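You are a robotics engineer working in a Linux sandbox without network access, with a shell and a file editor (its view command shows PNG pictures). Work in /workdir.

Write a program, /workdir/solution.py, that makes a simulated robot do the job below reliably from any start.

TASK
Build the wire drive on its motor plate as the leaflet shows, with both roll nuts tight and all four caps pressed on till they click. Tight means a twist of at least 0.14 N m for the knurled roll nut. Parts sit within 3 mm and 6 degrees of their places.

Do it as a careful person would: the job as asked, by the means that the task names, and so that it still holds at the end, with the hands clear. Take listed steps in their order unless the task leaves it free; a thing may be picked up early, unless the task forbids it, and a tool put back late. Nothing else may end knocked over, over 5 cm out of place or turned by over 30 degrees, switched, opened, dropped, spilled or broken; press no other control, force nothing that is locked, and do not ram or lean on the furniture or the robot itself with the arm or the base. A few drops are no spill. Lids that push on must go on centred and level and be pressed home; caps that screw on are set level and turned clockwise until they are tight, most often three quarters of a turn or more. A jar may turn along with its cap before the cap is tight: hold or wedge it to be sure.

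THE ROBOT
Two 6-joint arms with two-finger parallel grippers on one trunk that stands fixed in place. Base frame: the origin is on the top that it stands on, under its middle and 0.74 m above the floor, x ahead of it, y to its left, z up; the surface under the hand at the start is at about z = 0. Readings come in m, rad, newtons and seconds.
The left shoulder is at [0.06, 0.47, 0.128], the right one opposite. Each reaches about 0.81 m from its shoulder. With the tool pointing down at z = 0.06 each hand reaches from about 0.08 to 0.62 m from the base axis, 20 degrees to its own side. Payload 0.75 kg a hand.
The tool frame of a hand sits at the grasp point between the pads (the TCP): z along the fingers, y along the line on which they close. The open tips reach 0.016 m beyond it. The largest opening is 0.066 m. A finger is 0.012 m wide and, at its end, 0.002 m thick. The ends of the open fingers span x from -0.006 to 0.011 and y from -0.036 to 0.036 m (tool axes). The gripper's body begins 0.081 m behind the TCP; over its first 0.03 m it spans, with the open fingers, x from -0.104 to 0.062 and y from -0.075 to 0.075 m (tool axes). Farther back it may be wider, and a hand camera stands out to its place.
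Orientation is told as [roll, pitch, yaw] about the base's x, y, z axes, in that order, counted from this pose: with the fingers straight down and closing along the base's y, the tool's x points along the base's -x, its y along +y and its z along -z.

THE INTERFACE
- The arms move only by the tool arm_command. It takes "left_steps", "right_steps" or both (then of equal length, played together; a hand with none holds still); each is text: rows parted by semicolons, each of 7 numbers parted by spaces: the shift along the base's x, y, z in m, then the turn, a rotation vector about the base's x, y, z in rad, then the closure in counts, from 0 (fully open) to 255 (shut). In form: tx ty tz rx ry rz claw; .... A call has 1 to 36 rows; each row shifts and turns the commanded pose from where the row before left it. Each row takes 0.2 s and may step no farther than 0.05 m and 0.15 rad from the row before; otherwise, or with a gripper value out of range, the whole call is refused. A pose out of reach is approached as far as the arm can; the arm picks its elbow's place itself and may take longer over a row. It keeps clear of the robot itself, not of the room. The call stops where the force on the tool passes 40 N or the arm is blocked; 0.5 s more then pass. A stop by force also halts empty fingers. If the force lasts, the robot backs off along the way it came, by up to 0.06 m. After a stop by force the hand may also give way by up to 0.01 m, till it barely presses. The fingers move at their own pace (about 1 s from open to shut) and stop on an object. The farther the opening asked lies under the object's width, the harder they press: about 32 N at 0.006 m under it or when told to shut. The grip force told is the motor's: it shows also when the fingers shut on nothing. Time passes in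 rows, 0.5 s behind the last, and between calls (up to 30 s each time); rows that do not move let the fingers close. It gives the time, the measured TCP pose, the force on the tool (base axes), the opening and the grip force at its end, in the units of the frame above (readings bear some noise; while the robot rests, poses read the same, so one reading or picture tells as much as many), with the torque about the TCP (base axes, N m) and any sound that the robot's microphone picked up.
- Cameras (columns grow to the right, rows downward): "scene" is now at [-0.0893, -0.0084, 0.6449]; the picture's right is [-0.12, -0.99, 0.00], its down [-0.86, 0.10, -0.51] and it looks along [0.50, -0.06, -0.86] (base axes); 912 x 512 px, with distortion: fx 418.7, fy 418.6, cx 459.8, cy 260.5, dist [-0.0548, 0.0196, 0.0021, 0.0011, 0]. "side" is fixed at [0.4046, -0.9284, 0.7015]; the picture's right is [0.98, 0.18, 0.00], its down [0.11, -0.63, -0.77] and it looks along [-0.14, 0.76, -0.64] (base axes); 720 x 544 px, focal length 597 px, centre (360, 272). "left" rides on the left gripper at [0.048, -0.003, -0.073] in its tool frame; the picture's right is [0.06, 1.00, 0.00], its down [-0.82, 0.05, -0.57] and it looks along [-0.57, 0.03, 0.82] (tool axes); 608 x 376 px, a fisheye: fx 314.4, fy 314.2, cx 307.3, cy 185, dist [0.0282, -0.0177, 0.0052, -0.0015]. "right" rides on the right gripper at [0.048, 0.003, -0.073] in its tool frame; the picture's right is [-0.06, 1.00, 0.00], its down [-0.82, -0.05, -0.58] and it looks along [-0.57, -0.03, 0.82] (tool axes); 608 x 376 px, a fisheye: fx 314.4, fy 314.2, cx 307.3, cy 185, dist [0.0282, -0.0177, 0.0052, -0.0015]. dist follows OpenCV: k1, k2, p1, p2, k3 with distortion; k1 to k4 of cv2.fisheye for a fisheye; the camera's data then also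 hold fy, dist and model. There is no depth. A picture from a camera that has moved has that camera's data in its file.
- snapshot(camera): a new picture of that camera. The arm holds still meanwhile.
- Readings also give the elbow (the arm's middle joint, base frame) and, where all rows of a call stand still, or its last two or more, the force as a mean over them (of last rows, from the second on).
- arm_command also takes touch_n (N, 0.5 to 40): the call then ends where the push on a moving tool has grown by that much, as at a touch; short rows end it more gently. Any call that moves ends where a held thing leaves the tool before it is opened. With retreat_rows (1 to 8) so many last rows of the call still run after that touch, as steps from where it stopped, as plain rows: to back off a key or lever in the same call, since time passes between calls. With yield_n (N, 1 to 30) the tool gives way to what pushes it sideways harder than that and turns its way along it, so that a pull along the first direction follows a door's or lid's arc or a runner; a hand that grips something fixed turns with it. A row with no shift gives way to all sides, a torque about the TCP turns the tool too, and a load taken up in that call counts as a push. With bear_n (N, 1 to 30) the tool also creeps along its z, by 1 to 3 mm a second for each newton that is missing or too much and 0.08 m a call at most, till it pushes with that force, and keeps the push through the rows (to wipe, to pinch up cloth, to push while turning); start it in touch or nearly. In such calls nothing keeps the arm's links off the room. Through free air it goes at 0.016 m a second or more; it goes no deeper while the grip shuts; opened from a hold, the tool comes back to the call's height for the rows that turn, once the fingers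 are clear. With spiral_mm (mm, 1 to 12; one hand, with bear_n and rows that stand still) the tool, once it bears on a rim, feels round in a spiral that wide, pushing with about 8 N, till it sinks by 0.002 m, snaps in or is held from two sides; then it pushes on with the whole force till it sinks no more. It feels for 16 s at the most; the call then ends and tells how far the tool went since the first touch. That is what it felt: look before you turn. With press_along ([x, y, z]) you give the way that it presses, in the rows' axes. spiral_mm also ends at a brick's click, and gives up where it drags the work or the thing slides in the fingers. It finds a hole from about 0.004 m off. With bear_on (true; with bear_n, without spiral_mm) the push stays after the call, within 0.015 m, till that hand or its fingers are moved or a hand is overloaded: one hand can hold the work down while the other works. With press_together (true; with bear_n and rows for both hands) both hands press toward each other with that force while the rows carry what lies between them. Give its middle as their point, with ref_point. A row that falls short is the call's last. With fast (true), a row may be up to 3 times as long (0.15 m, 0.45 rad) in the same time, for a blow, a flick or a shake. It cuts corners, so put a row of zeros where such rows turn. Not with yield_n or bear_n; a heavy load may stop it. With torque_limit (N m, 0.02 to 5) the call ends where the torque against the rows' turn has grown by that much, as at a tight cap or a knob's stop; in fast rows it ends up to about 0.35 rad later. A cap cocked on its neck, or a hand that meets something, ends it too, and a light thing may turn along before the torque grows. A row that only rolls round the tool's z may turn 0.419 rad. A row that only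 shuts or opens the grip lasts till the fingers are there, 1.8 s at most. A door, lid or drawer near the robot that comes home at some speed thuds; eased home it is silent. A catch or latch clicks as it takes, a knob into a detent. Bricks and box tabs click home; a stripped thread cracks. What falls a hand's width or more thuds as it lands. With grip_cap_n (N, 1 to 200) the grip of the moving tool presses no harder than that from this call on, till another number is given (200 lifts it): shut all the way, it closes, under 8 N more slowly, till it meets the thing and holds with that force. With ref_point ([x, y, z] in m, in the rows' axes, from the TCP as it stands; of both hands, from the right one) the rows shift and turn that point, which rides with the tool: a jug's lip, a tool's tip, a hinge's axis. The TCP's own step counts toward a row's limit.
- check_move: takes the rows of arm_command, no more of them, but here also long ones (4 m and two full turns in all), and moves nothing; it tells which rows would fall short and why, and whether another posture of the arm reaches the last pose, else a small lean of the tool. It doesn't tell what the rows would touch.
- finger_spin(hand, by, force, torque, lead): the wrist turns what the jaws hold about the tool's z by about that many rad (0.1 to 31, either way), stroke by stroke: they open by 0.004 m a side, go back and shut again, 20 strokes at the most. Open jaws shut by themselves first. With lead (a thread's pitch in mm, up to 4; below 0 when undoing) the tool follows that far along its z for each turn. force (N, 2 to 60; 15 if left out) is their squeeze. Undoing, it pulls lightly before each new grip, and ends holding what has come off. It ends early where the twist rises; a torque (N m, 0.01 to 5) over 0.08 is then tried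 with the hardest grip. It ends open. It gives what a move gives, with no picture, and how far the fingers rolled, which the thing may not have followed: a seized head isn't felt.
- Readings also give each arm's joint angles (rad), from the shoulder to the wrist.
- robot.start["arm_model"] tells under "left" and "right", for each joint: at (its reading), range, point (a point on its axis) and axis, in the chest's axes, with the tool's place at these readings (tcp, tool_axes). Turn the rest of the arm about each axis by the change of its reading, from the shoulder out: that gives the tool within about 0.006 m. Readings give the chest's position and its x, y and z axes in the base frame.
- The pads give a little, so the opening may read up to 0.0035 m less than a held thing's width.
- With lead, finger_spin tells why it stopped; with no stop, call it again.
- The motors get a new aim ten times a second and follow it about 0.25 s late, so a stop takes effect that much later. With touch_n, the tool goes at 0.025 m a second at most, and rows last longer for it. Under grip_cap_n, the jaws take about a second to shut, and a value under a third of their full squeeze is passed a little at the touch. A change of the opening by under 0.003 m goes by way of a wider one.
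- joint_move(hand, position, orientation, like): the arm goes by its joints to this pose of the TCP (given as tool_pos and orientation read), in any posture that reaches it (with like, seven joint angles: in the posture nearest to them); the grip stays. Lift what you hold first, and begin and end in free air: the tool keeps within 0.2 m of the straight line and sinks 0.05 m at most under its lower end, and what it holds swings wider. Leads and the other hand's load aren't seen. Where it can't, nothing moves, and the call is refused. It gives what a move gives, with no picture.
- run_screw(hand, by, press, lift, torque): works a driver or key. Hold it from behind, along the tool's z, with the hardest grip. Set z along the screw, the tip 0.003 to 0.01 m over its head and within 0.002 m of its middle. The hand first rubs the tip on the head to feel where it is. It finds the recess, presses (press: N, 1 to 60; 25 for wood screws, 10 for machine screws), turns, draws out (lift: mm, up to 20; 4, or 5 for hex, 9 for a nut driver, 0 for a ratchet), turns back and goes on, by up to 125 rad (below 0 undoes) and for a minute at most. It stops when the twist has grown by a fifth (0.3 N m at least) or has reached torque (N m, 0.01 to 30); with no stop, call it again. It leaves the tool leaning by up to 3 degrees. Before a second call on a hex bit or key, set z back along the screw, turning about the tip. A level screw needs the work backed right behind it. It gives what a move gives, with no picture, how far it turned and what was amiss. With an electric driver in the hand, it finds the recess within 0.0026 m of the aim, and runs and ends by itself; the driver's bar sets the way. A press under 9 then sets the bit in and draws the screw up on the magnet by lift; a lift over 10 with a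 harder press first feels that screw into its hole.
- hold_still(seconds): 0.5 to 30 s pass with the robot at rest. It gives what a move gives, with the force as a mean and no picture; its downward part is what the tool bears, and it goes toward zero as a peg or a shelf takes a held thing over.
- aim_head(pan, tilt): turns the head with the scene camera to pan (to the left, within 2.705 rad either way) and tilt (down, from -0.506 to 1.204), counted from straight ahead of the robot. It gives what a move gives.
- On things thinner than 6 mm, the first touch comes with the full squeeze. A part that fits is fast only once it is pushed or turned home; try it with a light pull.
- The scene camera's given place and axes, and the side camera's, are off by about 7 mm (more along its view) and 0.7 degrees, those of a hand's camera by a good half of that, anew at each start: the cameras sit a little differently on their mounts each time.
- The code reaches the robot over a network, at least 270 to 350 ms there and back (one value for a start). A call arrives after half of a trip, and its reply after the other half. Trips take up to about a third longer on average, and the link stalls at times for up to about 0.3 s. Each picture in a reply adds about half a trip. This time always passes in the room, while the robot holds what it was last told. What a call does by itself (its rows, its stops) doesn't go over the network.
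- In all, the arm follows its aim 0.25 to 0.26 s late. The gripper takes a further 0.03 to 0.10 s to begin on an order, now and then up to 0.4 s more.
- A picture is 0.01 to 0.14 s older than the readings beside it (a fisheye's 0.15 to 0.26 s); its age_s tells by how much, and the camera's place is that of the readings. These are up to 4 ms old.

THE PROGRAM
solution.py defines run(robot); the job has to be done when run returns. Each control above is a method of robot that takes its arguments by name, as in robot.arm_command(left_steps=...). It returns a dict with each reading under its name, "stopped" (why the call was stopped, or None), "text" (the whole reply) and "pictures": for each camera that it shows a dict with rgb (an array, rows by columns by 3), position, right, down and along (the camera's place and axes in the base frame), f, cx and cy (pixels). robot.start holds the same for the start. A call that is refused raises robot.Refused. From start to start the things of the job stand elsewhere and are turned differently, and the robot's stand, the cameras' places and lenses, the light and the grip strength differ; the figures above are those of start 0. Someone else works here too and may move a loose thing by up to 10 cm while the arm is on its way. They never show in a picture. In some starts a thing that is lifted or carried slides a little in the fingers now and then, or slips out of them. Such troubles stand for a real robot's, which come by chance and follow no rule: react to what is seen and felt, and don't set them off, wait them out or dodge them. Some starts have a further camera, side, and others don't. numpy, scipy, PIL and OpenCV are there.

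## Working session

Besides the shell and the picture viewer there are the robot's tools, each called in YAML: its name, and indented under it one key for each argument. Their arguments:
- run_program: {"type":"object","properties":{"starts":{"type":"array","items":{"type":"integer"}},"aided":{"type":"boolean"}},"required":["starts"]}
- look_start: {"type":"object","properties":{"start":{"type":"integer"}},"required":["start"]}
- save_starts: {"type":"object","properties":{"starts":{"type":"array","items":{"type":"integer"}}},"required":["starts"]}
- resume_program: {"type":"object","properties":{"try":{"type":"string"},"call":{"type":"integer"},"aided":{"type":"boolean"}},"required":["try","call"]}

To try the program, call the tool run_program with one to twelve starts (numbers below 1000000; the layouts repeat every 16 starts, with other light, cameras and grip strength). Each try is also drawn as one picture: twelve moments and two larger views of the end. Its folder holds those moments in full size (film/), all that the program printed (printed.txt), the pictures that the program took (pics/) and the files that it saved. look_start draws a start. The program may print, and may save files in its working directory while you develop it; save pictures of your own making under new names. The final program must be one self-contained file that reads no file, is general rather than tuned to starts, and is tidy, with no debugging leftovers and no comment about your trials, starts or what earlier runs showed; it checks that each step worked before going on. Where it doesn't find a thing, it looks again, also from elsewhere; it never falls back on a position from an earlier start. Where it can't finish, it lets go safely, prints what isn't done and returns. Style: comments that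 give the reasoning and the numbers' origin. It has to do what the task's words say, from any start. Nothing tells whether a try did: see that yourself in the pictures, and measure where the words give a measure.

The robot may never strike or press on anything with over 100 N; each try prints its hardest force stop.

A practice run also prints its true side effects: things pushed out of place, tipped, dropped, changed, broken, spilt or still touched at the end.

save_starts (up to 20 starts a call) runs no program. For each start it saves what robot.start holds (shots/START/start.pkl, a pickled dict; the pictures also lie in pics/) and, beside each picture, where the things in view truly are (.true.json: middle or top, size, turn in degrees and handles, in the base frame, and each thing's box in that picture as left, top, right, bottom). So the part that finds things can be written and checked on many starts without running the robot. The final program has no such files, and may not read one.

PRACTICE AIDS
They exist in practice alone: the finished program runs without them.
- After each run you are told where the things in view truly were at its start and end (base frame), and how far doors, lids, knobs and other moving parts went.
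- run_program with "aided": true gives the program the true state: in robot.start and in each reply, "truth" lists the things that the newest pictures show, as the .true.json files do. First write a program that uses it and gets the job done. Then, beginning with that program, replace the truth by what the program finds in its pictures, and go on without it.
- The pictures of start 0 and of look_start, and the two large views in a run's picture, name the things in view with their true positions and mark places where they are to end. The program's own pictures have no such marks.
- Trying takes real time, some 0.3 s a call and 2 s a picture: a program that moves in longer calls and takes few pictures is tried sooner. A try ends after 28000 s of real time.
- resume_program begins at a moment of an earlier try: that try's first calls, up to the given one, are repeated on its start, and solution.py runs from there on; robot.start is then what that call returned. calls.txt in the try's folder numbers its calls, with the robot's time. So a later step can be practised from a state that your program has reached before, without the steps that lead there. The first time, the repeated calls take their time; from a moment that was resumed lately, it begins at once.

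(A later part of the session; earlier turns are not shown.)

```bash
cd /workdir && cat src/c_edges.py src/d_models.py
```

```text
from b_shapes import *


# ----------------------------------------------------------------------------------------------
# Fitting a shape's pose to the edges in a picture
# ----------------------------------------------------------------------------------------------

def contrast_table():
    """For each pair of materials, the way the colour must change from the first to the second (0: any way).

    Black is darker than anything under any light, and paint keeps its hue; bare metal may look like anything.
    """
    paints = ("red", "orange", "yellow", "brass", "blue", "green")
    table = np.zeros((len(MATERIALS), len(MATERIALS), 3), np.float32)
    for a, first in enumerate(MATERIALS):
        for b, second in enumerate(MATERIALS):
            change = np.subtract(COLOURS[second], COLOURS[first]).astype(float)
            dark = [name in ("black", "finger") for name in (first, second)]
            if first == second or all(dark) or "hole" in (first, second):
                continue
            if {first, second} == {"blue", "table"}:
                table[a, b] = unit(change)
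            elif first in paints or second in paints:
                table[a, b] = unit(change - change.mean())
            elif any(dark) and "steel" not in (first, second):
                table[a, b] = unit(change)
    return table


CONTRAST = contrast_table()


def gradients(picture):
    """Colour change per pixel along columns and rows, relative to the brightness nearby."""
    if not hasattr(picture, "slopes"):
        image = cv2.GaussianBlur(picture.rgb.astype(np.float32), (0, 0), 0.6)
        level = cv2.blur(image.mean(axis=2), (25, 25))[..., None] + 50.0
        picture.slopes = [cv2.Scharr(image, -1, *order) * (5.0 / level) for order in ((1, 0), (0, 1))]
    return picture.slopes


def edge_strength(along_columns, along_rows, normal, contrast):
    """How strongly the colour changes across an edge's normal, in the expected sense and not along the edge."""
    nx, ny = normal[..., :1], normal[..., 1:]
    across, along = along_columns * nx + along_rows * ny, along_rows * nx - along_columns * ny
    size = np.sqrt(np.einsum("...c,...c->...", across, across))
    askew = np.sqrt(np.einsum("...c,...c->...", along, along))
    sense = np.einsum("...c,...c->...", across, np.broadcast_to(contrast, across.shape)) >= -0.05 * size
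    return size, np.maximum(size - 1.3 * askew, 0) * sense


def saturate(strength):
    """0 for the grain of a picture (under 2 levels per pixel), towards 1 for any clear edge."""
    strength = np.maximum(strength - 2.0, 0)
    return strength / (strength + 6.0)


class Outline:
    """The edges that `bodies`, a list of (shape, pose in a common frame), show with that frame at `frame`."""

    def __init__(self, picture, bodies, frame, others=(), creases=0.4):
        self.picture = picture
        rows = np.vstack([np.c_[apply(at, shape.edges[:, :3]),
                                (shape.edges[:, 3:12].reshape(-1, 3) @ at[:3, :3].T).reshape(-1, 9),
                                shape.edges[:, 12], np.full(len(shape.edges), b), shape.edge_solid]
                          for b, (shape, at) in enumerate(bodies)])
        view = inverse(frame)[:3, 3] - rows[:, :3]
        first, second = np.sum(rows[:, 6:9] * view, axis=1) > 0, np.sum(rows[:, 9:12] * view, axis=1) > 0
        rows = rows[np.where(rows[:, 12] > 0, first != second, first | second)]
        points = apply(frame, rows[:, :3])
        pixels = picture.project(points)
        inside = np.all((pixels > 4) & (pixels < (picture.width - 5, picture.height - 5)), axis=1)
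        rows, points, pixels = rows[inside], points[inside], pixels[inside]
        tangent = unit(picture.project(points + rows[:, 3:6] @ frame[:3, :3].T * 1e-5) - pixels)
        normal = np.c_[-tangent[:, 1], tangent[:, 0]]

        # A ray to either side of each sample tells whether it is in view and what it parts.
        scene = [(shape, frame @ at) for shape, at in bodies] + list(others)
        rays = picture.rays(np.vstack([pixels - 1.2 * normal, pixels + 1.2 * normal])) if len(rows) else points
        depth, body, solid, material, face = (np.stack(np.split(value, 2)) for value in cast(scene, rays))
        distance = np.linalg.norm(points, axis=1)
        own = (body == rows[:, 13]) & (solid == rows[:, 14])
        slack = 0.0015 + 4 * distance / picture.focal[0]
        visible = own.any(axis=0) & np.all(own | (depth > distance - slack), axis=0)
        visible &= np.all(material != MATERIAL["unknown"], axis=0)
        folded = (np.sum(face[0] * face[1], axis=1) < 0.8) | (depth.max(axis=0) > distance + 2 * slack)
        weight = np.where(material[0] != material[1], 1.0, creases * folded) * visible
        keep = weight > 0
        self.points, self.pixels, self.normal, self.weight = rows[keep, :3], pixels[keep], normal[keep], weight[keep]
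        self.material = material[:, keep]
        self.body = rows[keep, 13].astype(int)
        self.contrast = CONTRAST[self.material[0], self.material[1]]

    def shift_scores(self, reach, samples=160):
        """The mean edge response for every shift of the whole outline by up to `reach` pixels."""
        size = 2 * reach + 1
        total = np.zeros((size, size), np.float32)
        chosen = np.unique(np.linspace(0, len(self.points) - 1, samples).astype(int)) if len(self.points) else []
        slopes = gradients(self.picture)
        for i in chosen:
            column, row = np.rint(self.pixels[i]).astype(int) - reach
            top, left = max(row, 0), max(column, 0)
            windows = [slope[top:row + size, left:column + size] for slope in slopes]
            response = saturate(edge_strength(*windows, self.normal[i].astype(np.float32), self.contrast[i])[1])
            total[top - row:top - row + response.shape[0], left - column:left - column + response.shape[1]] += (
                self.weight[i] * response)
        return cv2.GaussianBlur(total, (0, 0), 1.0) / max(self.weight[chosen].sum(), 1.0)

    def candidates(self, reach):
        """Offsets along each normal at which the picture has an edge, and how clear each one is."""
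        offsets = np.arange(-reach, reach + 0.01, 0.5)
        grid = (self.pixels[:, None] + offsets[None, :, None] * self.normal[:, None]).astype(np.float32)
        samples = [cv2.remap(slope, grid, None, cv2.INTER_CUBIC) for slope in gradients(self.picture)]
        size, strength = edge_strength(*samples, self.normal[:, None], self.contrast[:, None])
        before, middle, after = size[:, :-4], size[:, 2:-2], size[:, 4:]
        peak = (middle >= size[:, 1:-3]) & (middle > size[:, 3:-1])
        fine = 0.5 * (after - before) / np.maximum(2 * middle - before - after, 1e-3)
        return offsets[2:-2] + np.clip(fine, -0.5, 0.5), saturate(strength[:, 2:-2]) * peak


class Fit:
    """A fitted pose, the information matrix of its step (own axes), and what share of how many edges was found."""

    def __init__(self, frame, information=np.zeros((6, 6)), score=0.0, count=0):
        self.frame, self.information, self.score, self.count = frame, information, score, count

    def tempered(self, size, doubt=0.0):
        """The information that is left after the errors that all samples share: 0.2 mm of blur and of misshaping."""
        ray = inverse(self.frame)[:3, 3]
        shared = np.zeros((6, 6))
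        shared[:3, :3] = np.outer(ray, ray) * (0.2 * MM / size) ** 2 + np.eye(3) * (0.15 * MM) ** 2
        shared[3:, 3:] = np.eye(3) * (0.2 * MM / size) ** 2
        return np.linalg.solve(np.eye(6) + self.information @ (shared + doubt), self.information)


def pixel_slopes(picture, frame, points):
    """Pixels of points and their derivatives by a step of the frame."""
    seen = apply(frame, points)
    pixels = picture.project(seen)
    by_shift = np.stack([(picture.project(seen + frame[:3, k] * 1e-5) - pixels) / 1e-5 for k in range(3)], axis=2)
    return pixels, np.concatenate([by_shift, np.cross(points[:, None], by_shift)], axis=2)


def sure(*sigmas, about=np.eye(4)):
    """The information about a frame's step, from the standard deviations of the step of `about`, which it carries."""
    back = about[:3, :3].T
    carried = np.block([[back, back @ np.cross(about[:3, 3], np.eye(3))], [np.zeros((3, 3)), back]])
    return carried.T @ np.diag(1.0 / np.square(sigmas)) @ carried


def fit_edges(picture, bodies, frame, prior, others=(), search=0, creases=0.4, centre=None, widths=(3.0, 1.2)):
    """Moves `frame` (in the camera's axes) till the bodies' edges lie on the picture's.

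    `prior` is the information about the pose `centre` (the start, if left out); `search` is how many pixels
    the whole outline is first slid about; `widths` are the pixel distances within which edges attract.
    """
    centre = frame if centre is None else centre
    noise = 1.2                                # px; neighbouring samples share their errors
    if search:
        outline = Outline(picture, bodies, frame, others, creases)
        if len(outline.points) < 8:
            return Fit(frame)
        scores = outline.shift_scores(search)
        shift = np.array(np.unravel_index(scores.argmax(), scores.shape)[::-1]) - search
        for _ in range(2):
            pixels, slopes = pixel_slopes(picture, frame, outline.points)
            slopes = slopes.reshape(-1, 6)
            frame = nudged(frame, np.linalg.solve(slopes.T @ slopes / len(pixels) * 4 + prior,
                                                  slopes.T @ (outline.pixels + shift - pixels).ravel() / len(pixels) * 4))
    result = Fit(frame)
    for width in widths:
        outline = Outline(picture, bodies, frame, others, creases)
        if len(outline.points) < 8:
            return Fit(frame)
        places, clearness = outline.candidates(math.ceil(2.5 * width) + 1)
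        every = np.arange(len(places))
        for sigma in width * np.array([1.0, 0.85, 0.7, 0.6, 0.5, 0.5]):
            pixels, slopes = pixel_slopes(picture, frame, outline.points)
            gaps = places - np.sum((pixels - outline.pixels) * outline.normal, axis=1)[:, None]
            pull = clearness * np.exp(-0.5 * (gaps / sigma) ** 2)
            best = pull.argmax(axis=1)
            gap, weight = gaps[every, best], pull[every, best] * outline.weight / noise ** 2
            across = np.einsum("nk,nkj->nj", outline.normal, slopes)
            information = across.T @ (across * weight[:, None])
            frame = nudged(frame, np.linalg.solve(information + prior,
                                                  across.T @ (weight * gap) + prior @ step_between(frame, centre)))
        found = np.minimum(clearness[every, best] * 2.0, 1.0) * np.exp(-0.5 * gap ** 2)
        result = Fit(frame, information, np.average(found, weights=outline.weight), round(outline.weight.sum()))
        result.outline, result.gap, result.found, result.weight = outline, gap, found, weight  # dev
    return result
from c_edges import *


# ----------------------------------------------------------------------------------------------
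# The kit, the hand and the surroundings. All sizes are in mm, measured by fitting these very
# shapes to hand-camera pictures. The plate's frame has its origin in the middle guide's socket
# on the top face, with x towards the leaflet.
# ----------------------------------------------------------------------------------------------

PLATE_HEIGHT = 69 * MM


def plate_shape():
    def outline(z):
        angles = np.array([0, 26, 64, 90]) * DEG
        centres = ((82.1, 102.5), (-52.75, 102.5), (-52.75, -102.5), (82.1, -102.5))
        return [(x + 9.2 * math.cos(a + k * math.pi / 2), y + 9.2 * math.sin(a + k * math.pi / 2), z)
                for k, (x, y) in enumerate(centres) for a in angles]

    def cheeks(x, y, yaw, half, inner, outer, height):
        """Two walls that face each other, each with its lead-in."""
        wall = Solid([rectangle(-half, half, inner, outer, 0), rectangle(-half, half, inner, outer, height - 2.35),
                      rectangle(-half, half, outer - 0.1, outer, height)], "black")
        return [wall.moved((x, y, 0), rot_z((yaw + turn) * DEG)) for turn in (0, 180)]

    solids = [Solid([outline(-6), outline(0)], "plate", 3.0), block(-66.1, 95.2, -122.2, 122.2, -70.5, -64.6, "base", 4.0),
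              disc(9.25, 0, 3.1, "plate", -34), turned([(5.66, 0), (5.66, 19.7)], "plate", -34, corners=4),
              turned([(5.66, 19.7), (3.54, 22.2)], "steel", -34, corners=4)]
    for y in (-90, 0, 90):
        solids += cheeks(0, y, 0, 9.35, 9.5, 12.34, 8.4) + cheeks(0, y, 90, 9.5, 6.3, 9.35, 8.4)
    for side in (1, -1):
        solids += cheeks(25.9, 69 * side, 90, 3.6, 6.0, 9.7, 10.7)
        solids.append(block(19.9, 31.9, 69 * side - 3.6, 69 * side + 3.6, 0, 1.0, "black"))
        for x in (46.4, 77.4):
            solids += cheeks(x, 84 * side, 0, 3.5, 8.65, 12.2, 19.8)
            solids.append(block(x - 3.5, x + 3.5, 84 * side - 8.65, 84 * side + 8.65, 0, 8.9, "black"))
        solids += [disc(3.15, 0, 1.2, "steel", -50.8, 100.7 * side), disc(8.4, 0, 3.1, "plate", 19, 40 * side),
                   disc(11.2, 0, 3.1, "plate", -20, 40 * side), disc(4.9, 0, 26, "plate", -20, 40 * side),
                   turned([(3.9, 26), (1.9, 30.3)], "steel", -20, 40 * side),
                   disc(9.5, 0, 3.1, "plate", 60, 20 * side), disc(3.9, 0, 28.9, "plate", 60, 20 * side),
                   turned([(3.9, 28.9), (2.05, 31.4)], "steel", 60, 20 * side)]
    return Shape(solids)


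def teeth(count, root, tip, root_half, tip_half, height, material):
    tooth = Solid([[(root - 0.5, -root_half, z), (tip, -tip_half, z), (tip, tip_half, z), (root - 0.5, root_half, z)]
                   for z in (0, height)], material, 2.0)
    return [tooth.moved(rotation=rot_z(2 * math.pi * k / count)) for k in range(count)]


def bore(radius, top=None, corners=ROUND):
    """A bore's dark mouths, as plugs that stand a hair proud of the underside and, if it goes through, of the top."""
    plugs = [(-0.03, 1.2)] + ([(top - 1.2, top + 0.03)] if top else [])
    return [turned([(radius, low), (radius, high)], "hole", corners=corners) for low, high in plugs]


def guide_solids(material, noses):
    return [block(-5.75, 5.75, -8.75, 8.75, 0, 30, material)] + [
        turned([(3.9, 8.75), (1.7, 8.75 + abs(length))], material).moved((0, 0, 18), rot_x(-math.copysign(90, length) * DEG))
        for length in noses]


def pressure_arm_solids(material, side):
    """The origin is the pivot. `side` is 1 for the arm on the left and -1 for its mirror image."""
    return [disc(8.8, 0, 21, material), *bore(4.3, 21),
            block(0, 45.6, -6.3, 6.3, 0, 8.6, material).moved(rotation=rot_z(math.atan2(20 * side, -41))),
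            disc(9.3, 0, 9.3, material, -41, 20 * side),
            turned([(4.95, 9.3), (4.95, 25.8), (3.55, 28.5)], "steel", -41, 20 * side),
            block(-38.8, -29, 20 * side, 64 * side, 0, 8.6, material),
            block(-38.7, -29.1, 58 * side, 69.8 * side, 0, 20, material)]


def tensioner_solids():
    return [solid.moved((0, 0, 11), rot_y(90 * DEG)) for solid in (
        turned([(11.9, 16.85), (11.9, 33)], "red", corners=8), disc(8.1, -23.7, 16.85, "steel"),
        turned([(11.9, -27.8), (11.9, -23.7)], "steel", corners=8), disc(3.9, -33, -27.8, "steel"))]


class Grip:
    """Where a part can be pinched: over (x, 0), with the fingertips down to the height `floor`.

    `yaw` is that of the hand, in degrees (0 closes along the part's y; None for any), `width` what lies between.
    """

    def __init__(self, width, floor, yaw=None, x=0.0, fitting=True):
        self.width, self.point = width * MM, np.array([x, 0, floor]) * MM
        self.yaws = np.arange(0, 360, 15) * DEG if yaw is None else np.array([yaw, yaw + 180]) * DEG
        self.wide = np.clip(width + 14, 36, 66) * MM           # the fingers come down so wide, with the part in view
        self.loose = self.width + 7 * MM       # and open no wider than this where room is short
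        self.fitting = fitting                 # firm enough to fit the part, not just to move it


class Kind:
    """A kind of part. Its frame is under its bore or middle, turned as the plate's when it is fitted.

    `period` is the turn in degrees after which it looks the same (0: round), and `lead` how far above its seat
    it first meets its pin or socket. A `reversible` one fits as well when it has rolled over.
    """

    def __init__(self, name, solids, period, lead, *grips, reversible=False):
        self.name, self.shape, self.grips, self.reversible = name, Shape(solids), grips, reversible
        self.period, self.lead = period * DEG, lead * MM
        self.size = 0.7 * self.shape.radius    # how far its edges typically lie from its middle
        self.alone = [(self.shape, np.eye(4))]

    def resting(self, turn):
        """Its pose when it is turned so, touches the table and has its middle over the origin."""
        return pose((*-(turn @ self.shape.centre)[:2], -np.min(self.shape.corners @ turn[2])), turn)

    @cached_property
    def levers(self):
        """Its corners, counted from its centre of mass."""
        points = grid(*np.linspace(self.shape.corners.min(axis=0), self.shape.corners.max(axis=0), 25).T)
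        return self.shape.corners - points[self.shape.distance(points) < 0].mean(axis=0)

    def toppled(self, ups):
        """Which of its own directions point up in the end, when it is let go on the table with `ups` pointing up."""
        for step in np.linspace(0.05, 0.001, 600):
            lever = self.levers[np.argmin(ups @ self.levers.T, axis=1)]
            ups = unit(ups + step * unit(lever - ups * np.sum(lever * ups, axis=1, keepdims=True)))
        return ups

    @cached_property
    def lies(self):
        """The poses in which it may lie after a fall, the upright one first."""
        ups = self.toppled(unit(np.random.default_rng(0).normal(size=(400, 3))))
        bearings = np.arctan2(ups[:, 1], ups[:, 0]) * (self.period > 3)
        turns = np.array([rot_y(-tilt) @ rot_z(-bearing) for tilt, bearing in zip(angle_between(ups, UP), bearings)])
        lies = [self.resting(np.eye(3))]
        for turn in turns:
            likely = np.mean(angle_between(turn[2], turns[:, 2]) < 3 * DEG) > 0.02
            rolled_over = self.reversible and np.min(self.levers @ turn[2]) > np.min(self.levers @ UP) - 2 * MM
            if likely and not rolled_over and min(angle_between(turn[2], lie[2, :3]) for lie in lies) > 8 * DEG:
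                lies.append(self.resting(turn))
        return lies


PLATE = plate_shape()
PINION = Kind("motor pinion", [disc(13.9, 0, 8.4, "black"), disc(8.3, 8.4, 23.5, "black")] + bore(5.8, 23.5, corners=4)
              + teeth(16, 13.9, 17.9, 1.63, 0.25, 8.4, "black"), 90, 19.5, Grip(16.6, 11), Grip(35.4, 1, fitting=False))
GEAR = Kind("drive gear", [disc(23.8, 0, 9.6, "steel"), disc(10, 9.6, 21.2, "steel")] + bore(5.35, 21.2)
            + teeth(26, 23.8, 27.8, 0.8, 0.4, 9.6, "steel"), 360 / 26, 27.5, Grip(20, 12), Grip(55.4, 1, fitting=False))
FEED_ROLL = Kind("feed roll", [disc(19.7, 0, 12, "steel"), disc(18.4, 10, 12.02, "red"), disc(11.9, 10, 12.04, "steel"),
                               disc(10.3, 10, 12.06, "hole")], 0, 12, Grip(40, 2), reversible=True)
NUT = Kind("roll nut", [turned([(10, 3.8), (13.3, 6.4), (13.3, 14.1), (12.6, 15.1)], "black"), disc(9.5, 0, 3.8, "black")]
           + bore(3.9), 0, 7, Grip(26, 4.5))
GUIDE_GRIPS = Grip(12, 16, 90), Grip(18, 23, 0, fitting=False)
OUTLET_GUIDE = Kind("outlet guide", guide_solids("brass", [16]), 360, 8.5, *GUIDE_GRIPS)
MIDDLE_GUIDE = Kind("middle guide", guide_solids("blue", [7, -7]), 180, 8.5, *GUIDE_GRIPS)
INLET_GUIDE = Kind("inlet guide", guide_solids("white", [-16]), 360, 8.5, *GUIDE_GRIPS)
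YELLOW_ARM = Kind("yellow pressure arm", pressure_arm_solids("yellow", -1), 360, 28.5, Grip(17.6, 10.5))
ORANGE_ARM = Kind("orange pressure arm", pressure_arm_solids("orange", 1), 360, 28.5, Grip(17.6, 10.5))
PIVOT_CAP = Kind("pivot cap", [turned([(8.5, 0), (8.5, 10.7), (6.5, 13)], "white")] + bore(4.3), 0, 8, Grip(17, 2))
PRESSURE_ROLL = Kind("pressure roll", [disc(17.85, 0, 12, "steel"), disc(14.8, 9, 12.02, "base"),
                                       disc(9, 9, 12.04, "steel"), disc(5.6, 9, 12.06, "hole")], 0, 20, Grip(36, 2),
                     reversible=True)
ROLL_CAP = Kind("roll cap", [turned([(9.9, 0), (9.9, 11), (7.9, 13.2)], "green")] + bore(5.3), 0, 8, Grip(20, 2))
TENSIONER = Kind("spring tensioner", tensioner_solids(), 360, 11, Grip(16.2, 5, 0, x=-3), reversible=True)
CAPS = PIVOT_CAP, ROLL_CAP


def seat_at(x, y, z, yaw=0.0):
    return pose(np.array([x, y, z]) * MM, rot_z(yaw * DEG))


# The leaflet's steps 2 to 11, each part with its seat on the plate.
STEPS = [(kind, seat_at(*seat)) for kind, *seats in (
    (PINION, (-34, 0, 3)),
    (GEAR, (-20, -40, 3, 3.5), (-20, 40, 3, -3.5)),            # so turned, their teeth pass between the pinion's
    (FEED_ROLL, (-20, -40, 13), (-20, 40, 13)),
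    (NUT, (-20, -40, 25), (-20, 40, 25)),
    (OUTLET_GUIDE, (0, -90, 1)), (MIDDLE_GUIDE, (0, 0, 1)), (INLET_GUIDE, (0, 90, 1)),
    (YELLOW_ARM, (60, -20, 3)), (ORANGE_ARM, (60, 20, 3)),
    (PIVOT_CAP, (60, -20, 25), (60, 20, 25)),
    (PRESSURE_ROLL, (19, -40, 13), (19, 40, 13)),
    (ROLL_CAP, (19, -40, 25), (19, 40, 25)),
    (TENSIONER, (65, -84, 6), (65, 84, 6)),
) for seat in seats]
KINDS = list(dict.fromkeys(kind for kind, _ in STEPS))

# One finger in the tool's axes, with its pad at y = 0: the wedge whose edges are fitted, and its rounder root.
FINGER = Shape([Solid([rectangle(-19.3, 18.3, 5.0, 24.6, -35), rectangle(-1.26, 8.69, 0, 1.7, 14.8)], "finger", 1.2)])
FINGER_ROOT = Shape([Solid([rectangle(-28, 31, 3, 25, -62), rectangle(-28, 31, 3, 25, -42),
                            rectangle(-22, 23, 3, 23, -32)], "unknown", 50)])
# What needs room, after the robot's description: a finger, and the rail, wrist, bracket and camera.
FINGER_HULL = Shape([Solid([rectangle(-28, 31, 0, 28, -81), rectangle(-28, 31, 0, 28, -42),
                            rectangle(-3, 10, 0, 2, 16)], "unknown", 50)])
HAND = Shape([block(-22, 28, -75, 75, -112, -81, "unknown", 50), block(-40, 35, -40, 40, -235, -105, "unknown", 50),
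              block(-104, -30, -28, 28, -160, -90, "unknown", 50), block(25, 66, -14, 14, -100, -68, "unknown", 50)])
FINGERTIP = np.array([3.0, 0, 16.0]) * MM      # the middle of the fingers' ends
FINGERTIP_HALF = 5 * MM

# The leaflet is a card that leans away from the plate; its frame is in the middle of its foot.
LEAFLET_LEAN = rot_y(30 * DEG)
LEAFLET = Shape([block(0, 4, -210, 210, 0, 300, "white", 6.0).moved(rotation=LEAFLET_LEAN)])


def finger_poses(width):
    return [pose((0, width / 2, 0)), pose((0, -width / 2, 0), np.diag([1.0, -1.0, 1.0]))]
```

```bash
cd /workdir && cat src/e_calibration.py src/g_bench.py src/i_finding.py
```

```text
from d_models import *


# ----------------------------------------------------------------------------------------------
# Calibration. The motors' readings are off by some degrees and the hand cameras by some mm, anew
# at each start. Every sighting of the fingers, the plate or a part on the table narrows that down.
# ----------------------------------------------------------------------------------------------

class Thing:
    """Something that rests at a known height and lean; its place and yaw are estimated."""

    def __init__(self, kind, frame, score=1.0):
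        self.kind, self.frame, self.score = kind, frame, score

    @property
    def middle(self):
        return apply(self.frame, self.kind.shape.centre)

    @property
    def tilt(self):
        return angle_between(self.frame[2, :3], UP)

    @property
    def period(self):
        return self.kind.period if math.sin(self.tilt) < 0.1 else 2 * math.pi

    def is_toppled(self, other):
        """Whether it is the same kind of part as another, but lies on another side."""
        return self.kind is other.kind and angle_between(self.frame[2, :3], other.frame[2, :3]) > 0.1

    def move_to(self, frame):
        """Takes the place and yaw of a fitted pose, but not its height and lean."""
        turn = frame[:3, :3] @ self.frame[:3, :3].T
        self.frame = pose((*frame[:2, 3], self.frame[2, 3]), rot_z(yaw_of(turn)) @ self.frame[:3, :3])


class Calibration:
    # An arm's errors, in mrad and mm: its six joints, its camera's shift and turn, its base's shift and lean.
    PRIOR = np.array([20, 15, 15, 60, 25, 50] + [4, 4, 4, 5, 5, 5] + [2, 2, 2, 6, 6]) * 1e-3
    ENCODER = 0.9e-3                           # rad: steps of 1.5 mrad and a little backlash

    def __init__(self, arms):
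        self.arms = list(arms)
        self.sightings = []

    @staticmethod
    def slopes(arm, angles, frame):
        """How a pose seems to step (in its own axes) in the hand camera as each of the arm's errors grows."""
        links = arm.base @ arm.kinematics.links(angles + arm.errors[:6])
        camera = links[-1] @ arm.mount
        frame = links[-1] if frame is None else frame
        none = np.zeros((3, 3))
        axes = np.vstack([links[range(6), :3, Kinematics.AXES], none, camera[:3, :3].T, none, np.eye(3)[:2]])
        shifts = np.cross(axes, frame[:3, 3] - np.vstack([links[:6, :3, 3], [camera[:3, 3]] * 6, [links[0, :3, 3]] * 5]))
        shifts[6:9], shifts[12:15] = camera[:3, :3].T, np.eye(3)
        return -np.vstack([(shifts @ frame[:3, :3]).T, (axes @ frame[:3, :3]).T]), inverse(camera) @ frame

    def add(self, arm, angles, thing, fit, size):
        """Takes in a fit of a thing that is about 2 `size` across; `thing` is None for the arm's own fingers."""
        by_joint = np.zeros((6, 6)) if thing is None else self.slopes(arm, angles, thing.frame)[0][:, :6]
        information = fit.tempered(size, by_joint @ by_joint.T * self.ENCODER ** 2)
        # A second look from the same place has the same errors, so it takes the place of the first.
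        self.sightings = [old for old in self.sightings if old[2] is not thing or np.abs(old[1] - angles).max() > 0.03]
        self.sightings.append((arm, angles, thing, fit.frame, information))
        self.solve()

    def solve(self, rounds=3):
        things = list(dict.fromkeys(thing for _, _, thing, _, _ in self.sightings if thing is not None))
        size = len(self.PRIOR)
        first = size * len(self.arms)
        for number in range(rounds):
            weights = np.r_[np.tile(self.PRIOR ** -2.0, len(self.arms)), np.tile([1.0, 1.0, 10.0], len(things))]
            normal = np.diag(weights)
            pull = -weights * np.r_[np.concatenate([arm.errors for arm in self.arms]), np.zeros(3 * len(things))]
            for age, (arm, angles, thing, seen, information) in enumerate(self.sightings[::-1]):
                slopes, expected = self.slopes(arm, angles, None if thing is None else thing.frame)
                columns = size * self.arms.index(arm) + np.arange(size)
                if thing is None:
                    slopes[:, :6] = slopes[:, 12:] = 0
                else:
                    axes = thing.frame[:3, :3]
                    slopes = np.c_[slopes, np.r_[axes[0], 0, 0, 0], np.r_[axes[1], 0, 0, 0], np.r_[0, 0, 0, axes[2]]]
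                    columns = np.r_[columns, first + 3 * things.index(thing) + np.arange(3)]
                gap = step_between(expected, seen)
                # A sighting that disagrees with the rest fades; the newest gets one round to make its case.
                weight = 1.0 if number == age == 0 else 1 / (1 + gap @ information @ gap / 20)
                # The model is good to 1 mm only, so what was just seen, where the arm works now, counts the most.
                weighted = slopes.T @ information * weight * (0.2 + 0.8 * math.exp(-age / 5))
                normal[np.ix_(columns, columns)] += weighted @ slopes
                pull[columns] += weighted @ gap
            covariance = np.linalg.inv(normal)
            change = covariance @ pull
            for i, arm in enumerate(self.arms):
                own = slice(size * i, size * (i + 1))
                arm.errors, arm.doubt = arm.errors + change[own], covariance[own, own]
            for thing, (x, y, yaw) in zip(things, change[first:].reshape(-1, 3)):
                thing.frame = pose(thing.frame[:3, 3] + (x, y, 0), rot_z(yaw) @ thing.frame[:3, :3])
from f_arm import *


# ----------------------------------------------------------------------------------------------
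# What is where, and the room that the hand has
# ----------------------------------------------------------------------------------------------

# The robot's own parts on the table: the head's post, which leans backwards, and an arm's turret and sole.
POST = Shape([disc(50, 0, 25, "unknown"), disc(38, 0, 75, "unknown"),
              Solid([turned([(24, 0), (24, 1)], "unknown", x).rings[0] / MM + (0, 0, z) for x, z in ((0, 0), (-75, 400))],
                    "unknown", 12)])
TURRET = Shape([disc(72, 0, 80, "unknown"), disc(82, 80, 250, "unknown"), block(-195, -60, -50, 50, 0, 80, "unknown", 8)])
SOLE = Shape([turned([(110, 0), (110, 8)], "black", corners=8)])
PLATE_HULL = Shape([block(-63, 92, -113, 113, -70, 0, "unknown", 50), block(-67, 96, -123, 123, -70, -63, "unknown", 50),
                    block(-40, 84, -102, 102, 0, 22, "unknown", 50)])
LEAFLET_HULL = Shape([Solid([rectangle(-4, 270, -214, 214, 0), rectangle(146, 156, -214, 214, 263)], "unknown", 50)])

# The plate is bolted near the middle of a table of 0.8 x 1.4 m, with a wall behind (plate's frame, from head pictures).
TABLE_MIDDLE, TABLE_HALF, WALL = np.array([0.02, 0.0]), np.array([0.4, 0.7]), 0.45


class Bench:
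    """The plate, the parts that are fitted on it (kind, seat) and those that lie about."""

    def __init__(self, arms):
        self.plate = self.leaflet = None       # the leaflet's pose is kept in the plate's frame
        self.fitted, self.loose = [], []
        self.strays = {}                       # where a part of each kind was last, if one has gone astray
        self.feet = np.array([arm.kinematics.shoulder * (1, 1, 0) for arm in arms])
        self.robot_bodies = [(POST, np.eye(4))] + [(TURRET, pose(foot)) for foot in self.feet]
        self.soles = [(SOLE, pose(foot)) for foot in self.feet]
        # Points on what edges alone don't cover: the card, the plate's top, the stand under it and the wall.
        self.card = grid([0], np.arange(-0.21, 0.211, 0.01), np.arange(0, 0.3, 0.01)) @ LEAFLET_LEAN.T
        self.faces = np.vstack([grid(np.linspace(-0.056, 0.086, 19), np.linspace(-0.106, 0.106, 27), [0]),
                                grid([-0.056, 0.086], np.linspace(-0.106, 0.106, 27), np.arange(-0.06, 0, 0.01)),
                                grid(np.linspace(-0.056, 0.086, 19), [-0.106, 0.106], np.arange(-0.06, 0, 0.01)),
                                grid([WALL], np.arange(-0.8, 0.8, 0.02), np.arange(-0.06, 0.5, 0.02))])

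    def to_fit(self, kind):
        return sum(other is kind for other, _ in STEPS) - sum(other is kind for other, _ in self.fitted)

    def lying(self, kind):
        return [part for part in self.loose if part.kind is kind]

    def miss(self, part):
        self.strays[part.kind] = part.middle * (1, 1, 0)
        if part in self.loose:
            self.loose.remove(part)

    def wanted(self):
        """The parts that are still to be fitted, in each way that they may lie. Only strays can have toppled."""
        return [Thing(kind, lie) for kind in KINDS if self.to_fit(kind)
                for lie in (kind.lies if kind in self.strays else [kind.resting(np.eye(3))])]

    def on_table(self, points, margin):
        return np.all(np.abs(apply(inverse(self.plate.frame), points)[:, :2] - TABLE_MIDDLE) < TABLE_HALF - margin, axis=1)

    def from_feet(self, points):
        return np.linalg.norm((points[:, None] - self.feet)[..., :2], axis=2).min(axis=1)

    def assembly(self):
        """The plate with what is fitted, in the plate's frame."""
        return [(PLATE, np.eye(4))] + [(kind.shape, seat) for kind, seat in self.fitted]

    def bodies(self, but=None):
        return ([(shape, self.plate.frame @ at) for shape, at in self.assembly() + [(LEAFLET, self.leaflet)]]
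                + [(part.kind.shape, part.frame) for part in self.loose if part is not but] + self.robot_bodies + self.soles)

    def screens(self):
        """What always hides a part of the table, in rough shapes."""
        return [(PLATE_HULL, self.plate.frame), (LEAFLET_HULL, self.plate.frame @ self.leaflet)] + self.robot_bodies

    def room(self, but=None):
        faces = apply(self.plate.frame, np.vstack([self.faces, apply(self.leaflet, self.card)]))
        return Room(np.vstack([apply(at, shape.cloud) for shape, at in self.bodies(but)] + [faces]))


class Room:
    """Tells how far the hand stays from a cloud of points on everything that it must not touch."""

    AMPLE = 30 * MM

    def __init__(self, points):
        self.points, self.tree = points, cKDTree(points)

    def around(self, position, radius=0.3):
        near = np.linalg.norm(self.points[:, :2] - position[:2], axis=1) < radius
        return Room(np.vstack([self.points[near], [9.0, 9.0, 9.0]]))

    def gaps(self, tool, opening):
        """The least distance of the fingers, and of the rest of the hand; `AMPLE` at most."""
        local = (self.points - tool[:3, 3]) @ tool[:3, :3]
        local = local[(local[:, 2] < 0.016 + self.AMPLE) & (np.abs(local[:, 1]) < 0.075 + self.AMPLE)
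                      & (np.abs(local[:, 0] + 0.02) < 0.085 + self.AMPLE)]
        hand = HAND.distance(local[local[:, 2] < self.AMPLE - 0.068]).min(initial=self.AMPLE)
        local[:, 1] = np.abs(local[:, 1]) - opening / 2
        return (FINGER_HULL.distance(local).min(initial=self.AMPLE),
                min(hand, apply(tool, HAND.corners)[:, 2].min(), apply(tool, FINGER_HULL.corners[:8])[:, 2].min()))

    def gap_of(self, shape, frame):
        return min(self.AMPLE, self.tree.query(apply(frame, shape.cloud[::4]), distance_upper_bound=self.AMPLE)[0].min())
from h_planning import *


# ----------------------------------------------------------------------------------------------
# Finding the plate, the leaflet and the parts
# ----------------------------------------------------------------------------------------------

def find_plate(picture):
    """Fits the plate to a picture from the head, beginning where its black sockets and its rim match best."""
    cell, half = 3 * MM, 50
    xs, ys = np.arange(-0.05, 0.7, cell), np.arange(-0.5, 0.5, cell)
    pixels = picture.project(apply(inverse(picture.told), grid(xs, ys, [PLATE_HEIGHT + 5 * MM])))
    above = cv2.remap(picture.rgb[..., 2].astype(np.float32), pixels.reshape(len(xs), len(ys), 2).astype(np.float32),
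                      None, cv2.INTER_LINEAR, borderMode=cv2.BORDER_REPLICATE)
    above = cv2.GaussianBlur(np.log(above + 15), (0, 0), 1.0)
    span = np.arange(-half, half + 1) * cell
    points, size = grid(span, span, [0.5 * MM]), (len(span), len(span))
    black = Shape(solid for solid in PLATE.solids if solid.material == MATERIAL["black"]).distance(points) < 2 * MM
    beyond_rim = Shape(PLATE.solids[:1]).distance(points - 3 * MM * UP)
    pattern, mask = np.where(black, -2.0, 0.5 * (beyond_rim > 0)), beyond_rim < 12 * MM
    guesses = []
    for yaw in range(-180, 180, 4):
        turn = cv2.getRotationMatrix2D((half, half), yaw, 1)
        template, weight = (cv2.warpAffine(layer.reshape(size).astype(np.float32), turn, size) for layer in (pattern, mask))
        scores = np.nan_to_num(cv2.matchTemplate(above, template, cv2.TM_CCOEFF_NORMED, mask=weight), posinf=0)
        i, j = np.unravel_index(np.where(scores < 1, scores, 0).argmax(), scores.shape)
        guesses.append((scores[i, j], pose((xs[i + half], ys[j + half], PLATE_HEIGHT), rot_z(yaw * DEG))))
    return max((fit_edges(picture, [(PLATE, np.eye(4))], inverse(picture.told) @ guess,
                          sure(0.02, 0.02, 0.007, 0.012, 0.012, 0.1), search=6)
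                for _, guess in sorted(guesses, key=lambda guess: -guess[0])[:5]), key=lambda fit: fit.score)


def find_leaflet(picture, plate):
    """The leaflet's pose in the plate's frame: it stands some 0.2 m behind it, more or less to one side."""
    def best_fit(starts, search):
        return max((fit_edges(picture, [(LEAFLET, np.eye(4))], start, sure(0.03, 0.03, 0.001, 0.003, 0.003, 0.04),
                              search=search, widths=(4, 2.5, 1.2)) for start in starts), key=lambda fit: fit.score).frame

    rough = best_fit([plate @ pose((0.19, y, -PLATE_HEIGHT)) for y in np.arange(-0.2, 0.21, 0.04)], 16)
    # A printed frame runs 10 mm inside the card's edge and may have caught the fit.
    return inverse(plate) @ best_fit([rough @ pose((x * MM, 0, 0)) for x in (-14, -7, 0, 7)], 0)


class View:
    """A hand camera's picture with the arm's readings at that time."""

    def __init__(self, arm):
        self.arm, self.angles, self.width = arm, arm.angles, arm.width
        self.picture = Picture(arm.robot.snapshot(camera=arm.side)["pictures"][arm.side])

    @property
    def camera(self):
        return self.arm.tool_at(self.angles) @ self.arm.mount

    def fingers(self, shapes=(FINGER, FINGER_ROOT)):
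        return [(shape, inverse(self.arm.mount) @ at) for at in finger_poses(self.width) for shape in shapes]

    def seen(self, bodies):
        to_camera = inverse(self.camera)
        return [(shape, to_camera @ at) for shape, at in bodies]

    def expect(self, frame, *sigmas):
        """A pose in the camera's axes, and the information about it: its doubt (base axes) joins the calibration's."""
        slopes, expected = Calibration.slopes(self.arm, self.angles, frame)
        spread = np.kron(np.eye(2), frame[:3, :3].T) * sigmas
        return expected, np.linalg.inv(2 * slopes @ self.arm.doubt @ slopes.T + spread @ spread.T)


def find_fingers(view):
    """The tool's pose in its camera. From a wrong distance, the edges of the fingers' windows attract the fit."""
    fingers, told = [(FINGER, at) for at in finger_poses(view.width)], inverse(view.arm.told_mount)
    prior, fits = sure(0.004, 0.004, 0.004, 0.006, 0.006, 0.006), []
    for depth in np.arange(-12, 13, 3) * MM:
        fit = Fit(shifted(told, depth * UP))
        for search, widths in ((40, (8, 5, 3)), (0, (3, 1.2))):
            fit = fit_edges(view.picture, fingers, fit.frame, prior, [(FINGER_ROOT, fit.frame @ at) for _, at in fingers],
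                            search=search, creases=0, centre=told, widths=widths)
        fits.append(fit)
    return max(fits, key=lambda fit: fit.score)


def bare_table(arm, tool, width, bench, step):
    """For every `step`-th pixel of a hand's camera: 1 where it should show the table, 2 for an arm's sole, else 0."""
    camera = tool @ arm.mount
    rows, columns = (np.arange(step / 2 - 0.5, size, step) for size in (arm.lens.height, arm.lens.width))
    rays = arm.lens.rays(grid(rows, columns)[:, ::-1])
    screens = bench.screens() + [(shape, tool @ at) for at in finger_poses(width) for shape in (FINGER, FINGER_ROOT)]
    hidden_beyond = cast([(shape, inverse(camera) @ at) for shape, at in screens], rays)[0]
    distance = camera[2, 3] / np.maximum(-rays @ camera[2, :3], 1e-6)
    points = apply(camera, rays * distance[:, None])
    bare = (distance < np.minimum(hidden_beyond, 3 * camera[2, 3])) & bench.on_table(points, 0.01)
    return (bare * (1 + (bench.from_feet(points) < SOLE.radius + 4 * MM))).reshape(len(rows), len(columns)).astype(np.uint8)


def open_around(arm, tool, bench, points):
    """How much open table the hand's camera would show around each point, and how far off the point is."""
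    step = 8
    margins = cv2.distanceTransform(np.pad(bare_table(arm, tool, arm.OPEN, bench, step), 1), cv2.DIST_L2, 3) * step
    points = apply(inverse(tool @ arm.mount), points)
    distance = np.linalg.norm(points, axis=1)
    pixels = (arm.lens.project(points) / step + 0.5).astype(np.float32)
    margin = cv2.remap(margins, pixels[None], None, cv2.INTER_LINEAR)[0] - step / 2
    return margin * distance / arm.lens.focal[0], distance


class Lookouts:
    """Poses from which the hands overlook the table, with the patches of it that each one shows well."""

    def __init__(self, arms, bench):
        patches = grid(np.arange(-0.08, 0.68, 0.015), np.arange(-0.66, 0.661, 0.015), [5 * MM])
        within_reach = (bench.from_feet(patches) > 0.105) & (bench.from_feet(patches) < 0.66)
        self.patches, self.poses, shown = patches[within_reach & bench.on_table(patches, 0.02)], [], []
        room = bench.room()
        for arm in arms:
            for waist, radius, yaw in grid(np.arange(-40, 111, 15) * DEG, [0.22, 0.3, 0.38, 0.46, 0.54],
                                           np.array([0, -60, 60, -120, 120]) * DEG):
                heading = rot_z(-waist * np.sign(arm.kinematics.shoulder[1]))
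                for height in (0.14, 0.19):
                    tool = pose(arm.kinematics.shoulder * (1, 1, 0) + heading @ (radius, 0, height),
                                heading @ rot_z(yaw) @ FINGERS_DOWN)
                    if at_ease(arm, room, tool) and at_ease(arm, room, shifted(tool, -0.02 * UP)):
                        self.poses.append((arm, tool))
                        shown.append(self.shown_from(arm, tool, bench))
                        break
        self.shown = np.array(shown)

    def shown_from(self, arm, tool, bench):
        """A patch counts as shown when it is near, seen steeply, and has 18 mm of open table around it."""
        margin, distance = open_around(arm, tool, bench, self.patches)
        return (margin > 18 * MM) & (distance < min(0.34, 1.5 * (tool @ arm.mount)[2, 3]))


def merit(kind, fit):
    """A part's score, raised for the gears: many edges of their teeth are too fine to be seen."""
    return fit.score * (1.3 if kind in (PINION, GEAR) else 1.0)


def evidence(kind, fit):
    """Tells how a part lies. Edges are summed, since a plain top would fit an underside as well as its own edges do."""
    return (merit(kind, fit) - 0.4) * fit.count


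def ball(radius):
    return cv2.getStructuringElement(cv2.MORPH_ELLIPSE, (2 * radius + 1, 2 * radius + 1))


def ramp(values, low, high):
    return np.clip((values - low) / (high - low), 0, 1)


class Scan:
    """The blobs that a view shows on the bare table, and what they are."""

    # Hue and its spread in degrees, and the saturation that is left under the palest light.
    PAINTS = {"red": (3, 15, 0.3), "orange": (22, 16, 0.4), "yellow": (48, 17, 0.4), "brass": (50, 24, 0.25),
              "green": (135, 35, 0.3)}

    def __init__(self, view, bench):
        self.view, self.camera, picture = view, view.camera, view.picture
        self.others = view.fingers() + view.seen(bench.screens() + bench.soles)
        coarse = bare_table(view.arm, view.arm.tool_at(view.angles), view.width, bench, 4)
        ground = cv2.resize(coarse, (picture.width, picture.height), interpolation=cv2.INTER_NEAREST)
        self.bare, sole = cv2.erode(np.minimum(ground, 1), ball(6)), cv2.dilate(ground // 2, ball(6))

        # Any part has edges of over 12 levels per pixel; scuffs and soft shadows stay under half of that.
        sharp = (np.sqrt(sum(np.square(slope).sum(axis=2) for slope in gradients(picture))) > 12).view(np.uint8)
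        image = cv2.GaussianBlur(picture.rgb.astype(np.float32) / 255, (0, 0), 0.7)
        open_table = (self.bare > sole + cv2.dilate(sharp, ball(12))).astype(np.float32) + 1e-4
        table = cv2.blur(image * open_table[..., None], (121, 121)) / cv2.blur(open_table, (121, 121))[..., None]
        relative = np.log((image + 0.04) / (table + 0.04))
        brightness, bluer = np.exp(relative.mean(axis=2)), relative[..., 2] - relative[..., 0]
        # A part may stand hard by a sole and overlap it in the picture, so only what is dark there is left out.
        self.murky = self.bare & cv2.dilate(sole & (brightness < 0.65), ball(1))
        self.bare -= self.murky
        # Bare steel may be as bright as the table, but it is less blue. So are deep shadows, which must not count.
        tinted = np.abs(bluer) > 0.15 + 0.3 * np.maximum(1 - brightness, 0)
        marks = cv2.morphologyEx((sharp | tinted) * self.bare, cv2.MORPH_CLOSE, ball(3))
        filled = cv2.drawContours(marks, cv2.findContours(marks, cv2.RETR_EXTERNAL, cv2.CHAIN_APPROX_SIMPLE)[0], -1, 1, -1)
        count, self.labels, self.boxes, middles = cv2.connectedComponentsWithStats(
            cv2.dilate(cv2.erode(filled, ball(3)), ball(2)))
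        rays = picture.rays(np.nan_to_num(middles)) @ self.camera[:3, :3].T
        distances = (8 * MM - self.camera[2, 3]) / rays[:, 2]
        self.places = self.camera[:3, 3] + rays * distances[:, None]
        self.sizes = np.sqrt(self.boxes[:, 4]) * distances / picture.focal[0]
        self.blobs = [blob for blob in range(1, count) if 11 * MM < self.sizes[blob] < 0.1 and distances[blob] < 0.45]
        self.cut = set(np.unique(self.labels[cv2.erode(self.bare, ball(3), borderValue=0) == 0]))

        # How well each pixel goes with each material, from 0 to 1.
        hue, saturation, _ = cv2.split(cv2.cvtColor(image, cv2.COLOR_RGB2HSV))
        self.looks = {name: ramp(saturation, least / 2, least) * ramp(np.abs(wrap(hue - middle, 360)) / spread, 1.3, 0.7)
                      for name, (middle, spread, least) in self.PAINTS.items()}
        self.looks["blue"] = ramp(bluer, 0.1, 0.25)
        painted = np.max([self.looks[name] for name in self.PAINTS], axis=0) * ramp(saturation, 0.3, 0.6)
        plain = 1 - np.maximum(painted, self.looks["blue"])
        self.looks.update(black=plain * ramp(brightness, 0.9, 0.6), white=plain * ramp(brightness, 0.3, 0.6),
                          **dict.fromkeys(("steel", "base", "hole"), plain))

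    def sketch(self, kind, frame):
        """A small picture of a part's materials (255 for none) and the pixel of its first corner."""
        seen = inverse(self.camera) @ frame
        corners = self.view.picture.project(apply(seen, kind.shape.corners))
        origin = np.floor(corners.min(axis=0)).astype(int)
        sketch = np.full(np.ceil(corners.max(axis=0) - origin).astype(int)[::-1] + 1, 255, np.uint8)
        solids = kind.shape.solids
        outlines = np.split(np.rint(corners - origin).astype(np.int32), np.cumsum([len(solid.corners) for solid in solids]))
        for i in np.argsort(-np.linalg.norm(apply(seen, [solid.centre for solid in solids]), axis=1)):
            cv2.fillConvexPoly(sketch, cv2.convexHull(outlines[i]), solids[i].material)
        return sketch, origin

    def under(self, part):
        """The share of a part that is in plain view, and the blob that covers it there (0 for none)."""
        if np.linalg.norm(part.frame[:3, 3] - self.camera[:3, 3]) > 0.6:
            return 0.0, 0
        sketch, origin = self.sketch(part.kind, part.frame)
        bare, labels = (cv2.warpAffine(layer.astype(np.uint8), np.c_[np.eye(2), -origin], sketch.shape[::-1])[sketch < 255]
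                        for layer in (self.bare, self.labels))
        counts = np.bincount(labels[bare > 0], minlength=1).astype(float)
        counts[0] /= 5
        return bare.mean(), counts.argmax()

    def likeness(self, blob, kind, frame, reach):
        """How well a part covers a blob with its own colours (1 at best), and its pose after the best shift."""
        sketch, origin = self.sketch(kind, frame)
        move = np.c_[np.eye(2), reach - origin]
        size = tuple(np.add(sketch.shape[::-1], 2 * reach).tolist())
        inside, against = (cv2.warpAffine(layer.astype(np.float32), move, size)
                           for layer in (self.labels == blob, self.bare - self.murky / 2))
        scores = sum(cv2.matchTemplate(inside * (1 + cv2.warpAffine(self.looks[MATERIALS[material]], move, size)) - against,
                                       (sketch == material).astype(np.float32), cv2.TM_CCORR)
                     for material in np.unique(sketch) if material < 255)
        shift = np.array(np.unravel_index(scores.argmax(), scores.shape)[::-1]) - reach
        middle, picture = apply(frame, kind.shape.centre), self.view.picture
        ray = self.camera[:3, :3] @ picture.rays(picture.project(apply(inverse(self.camera), middle)) + shift)
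        place = self.camera[:3, 3] + ray * (middle[2] - self.camera[2, 3]) / ray[2]
        return float(scores.max() / max(self.boxes[blob, 4], np.sum(sketch < 255))), shifted(frame, place - middle)

    def weigh(self, blob, part):
        """How well a part explains a blob by both its edges and its colours, and the fit of those edges."""
        kind = part.kind
        expected, prior = self.view.expect(part.frame, 0.004, 0.004, 0.002, 0.01, 0.01, 0.15 if part.period else 0.001)
        fit = fit_edges(self.view.picture, kind.alone, expected, prior, self.others, search=6, widths=(3, 2, 1.2))
        return merit(kind, fit) * self.likeness(blob, kind, self.camera @ fit.frame, 0)[0], fit

    def identify(self, blob, models):
        """The part that explains a blob best, and its fit. `models` are parts as they might lie, at the origin."""
        guesses = []
        for model in models:
            for yaw in np.arange(0, model.period or 0.01, min(model.period / 3, 15 * DEG) or 1):
                frame = pose(self.places[blob] * (1, 1, 0), rot_z(yaw)) @ model.frame
                score, frame = self.likeness(blob, model.kind, frame, 4 + self.boxes[blob, 2:4].max() // 3)
                guesses.append((Thing(model.kind, frame, score), model))
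        fits, tried = {}, []
        for guess, model in sorted(guesses, key=lambda pair: -pair[0].score):
            if tried.count(model) < 3 and len(tried) < 7 + 2 * sum(other.tilt > 0.1 for other in models):
                tried.append(model)
                guess.score, fits[guess] = self.weigh(blob, guess)
        best = max(fits, key=lambda guess: guess.score)
        rivals = [guess for guess in fits if guess.is_toppled(best) and guess.score > 0.7 * best.score]
        best = max([best] + rivals, key=lambda guess: evidence(guess.kind, fits[guess]))
        best.move_to(self.camera @ fits[best].frame)
        return best, fits[best]
```

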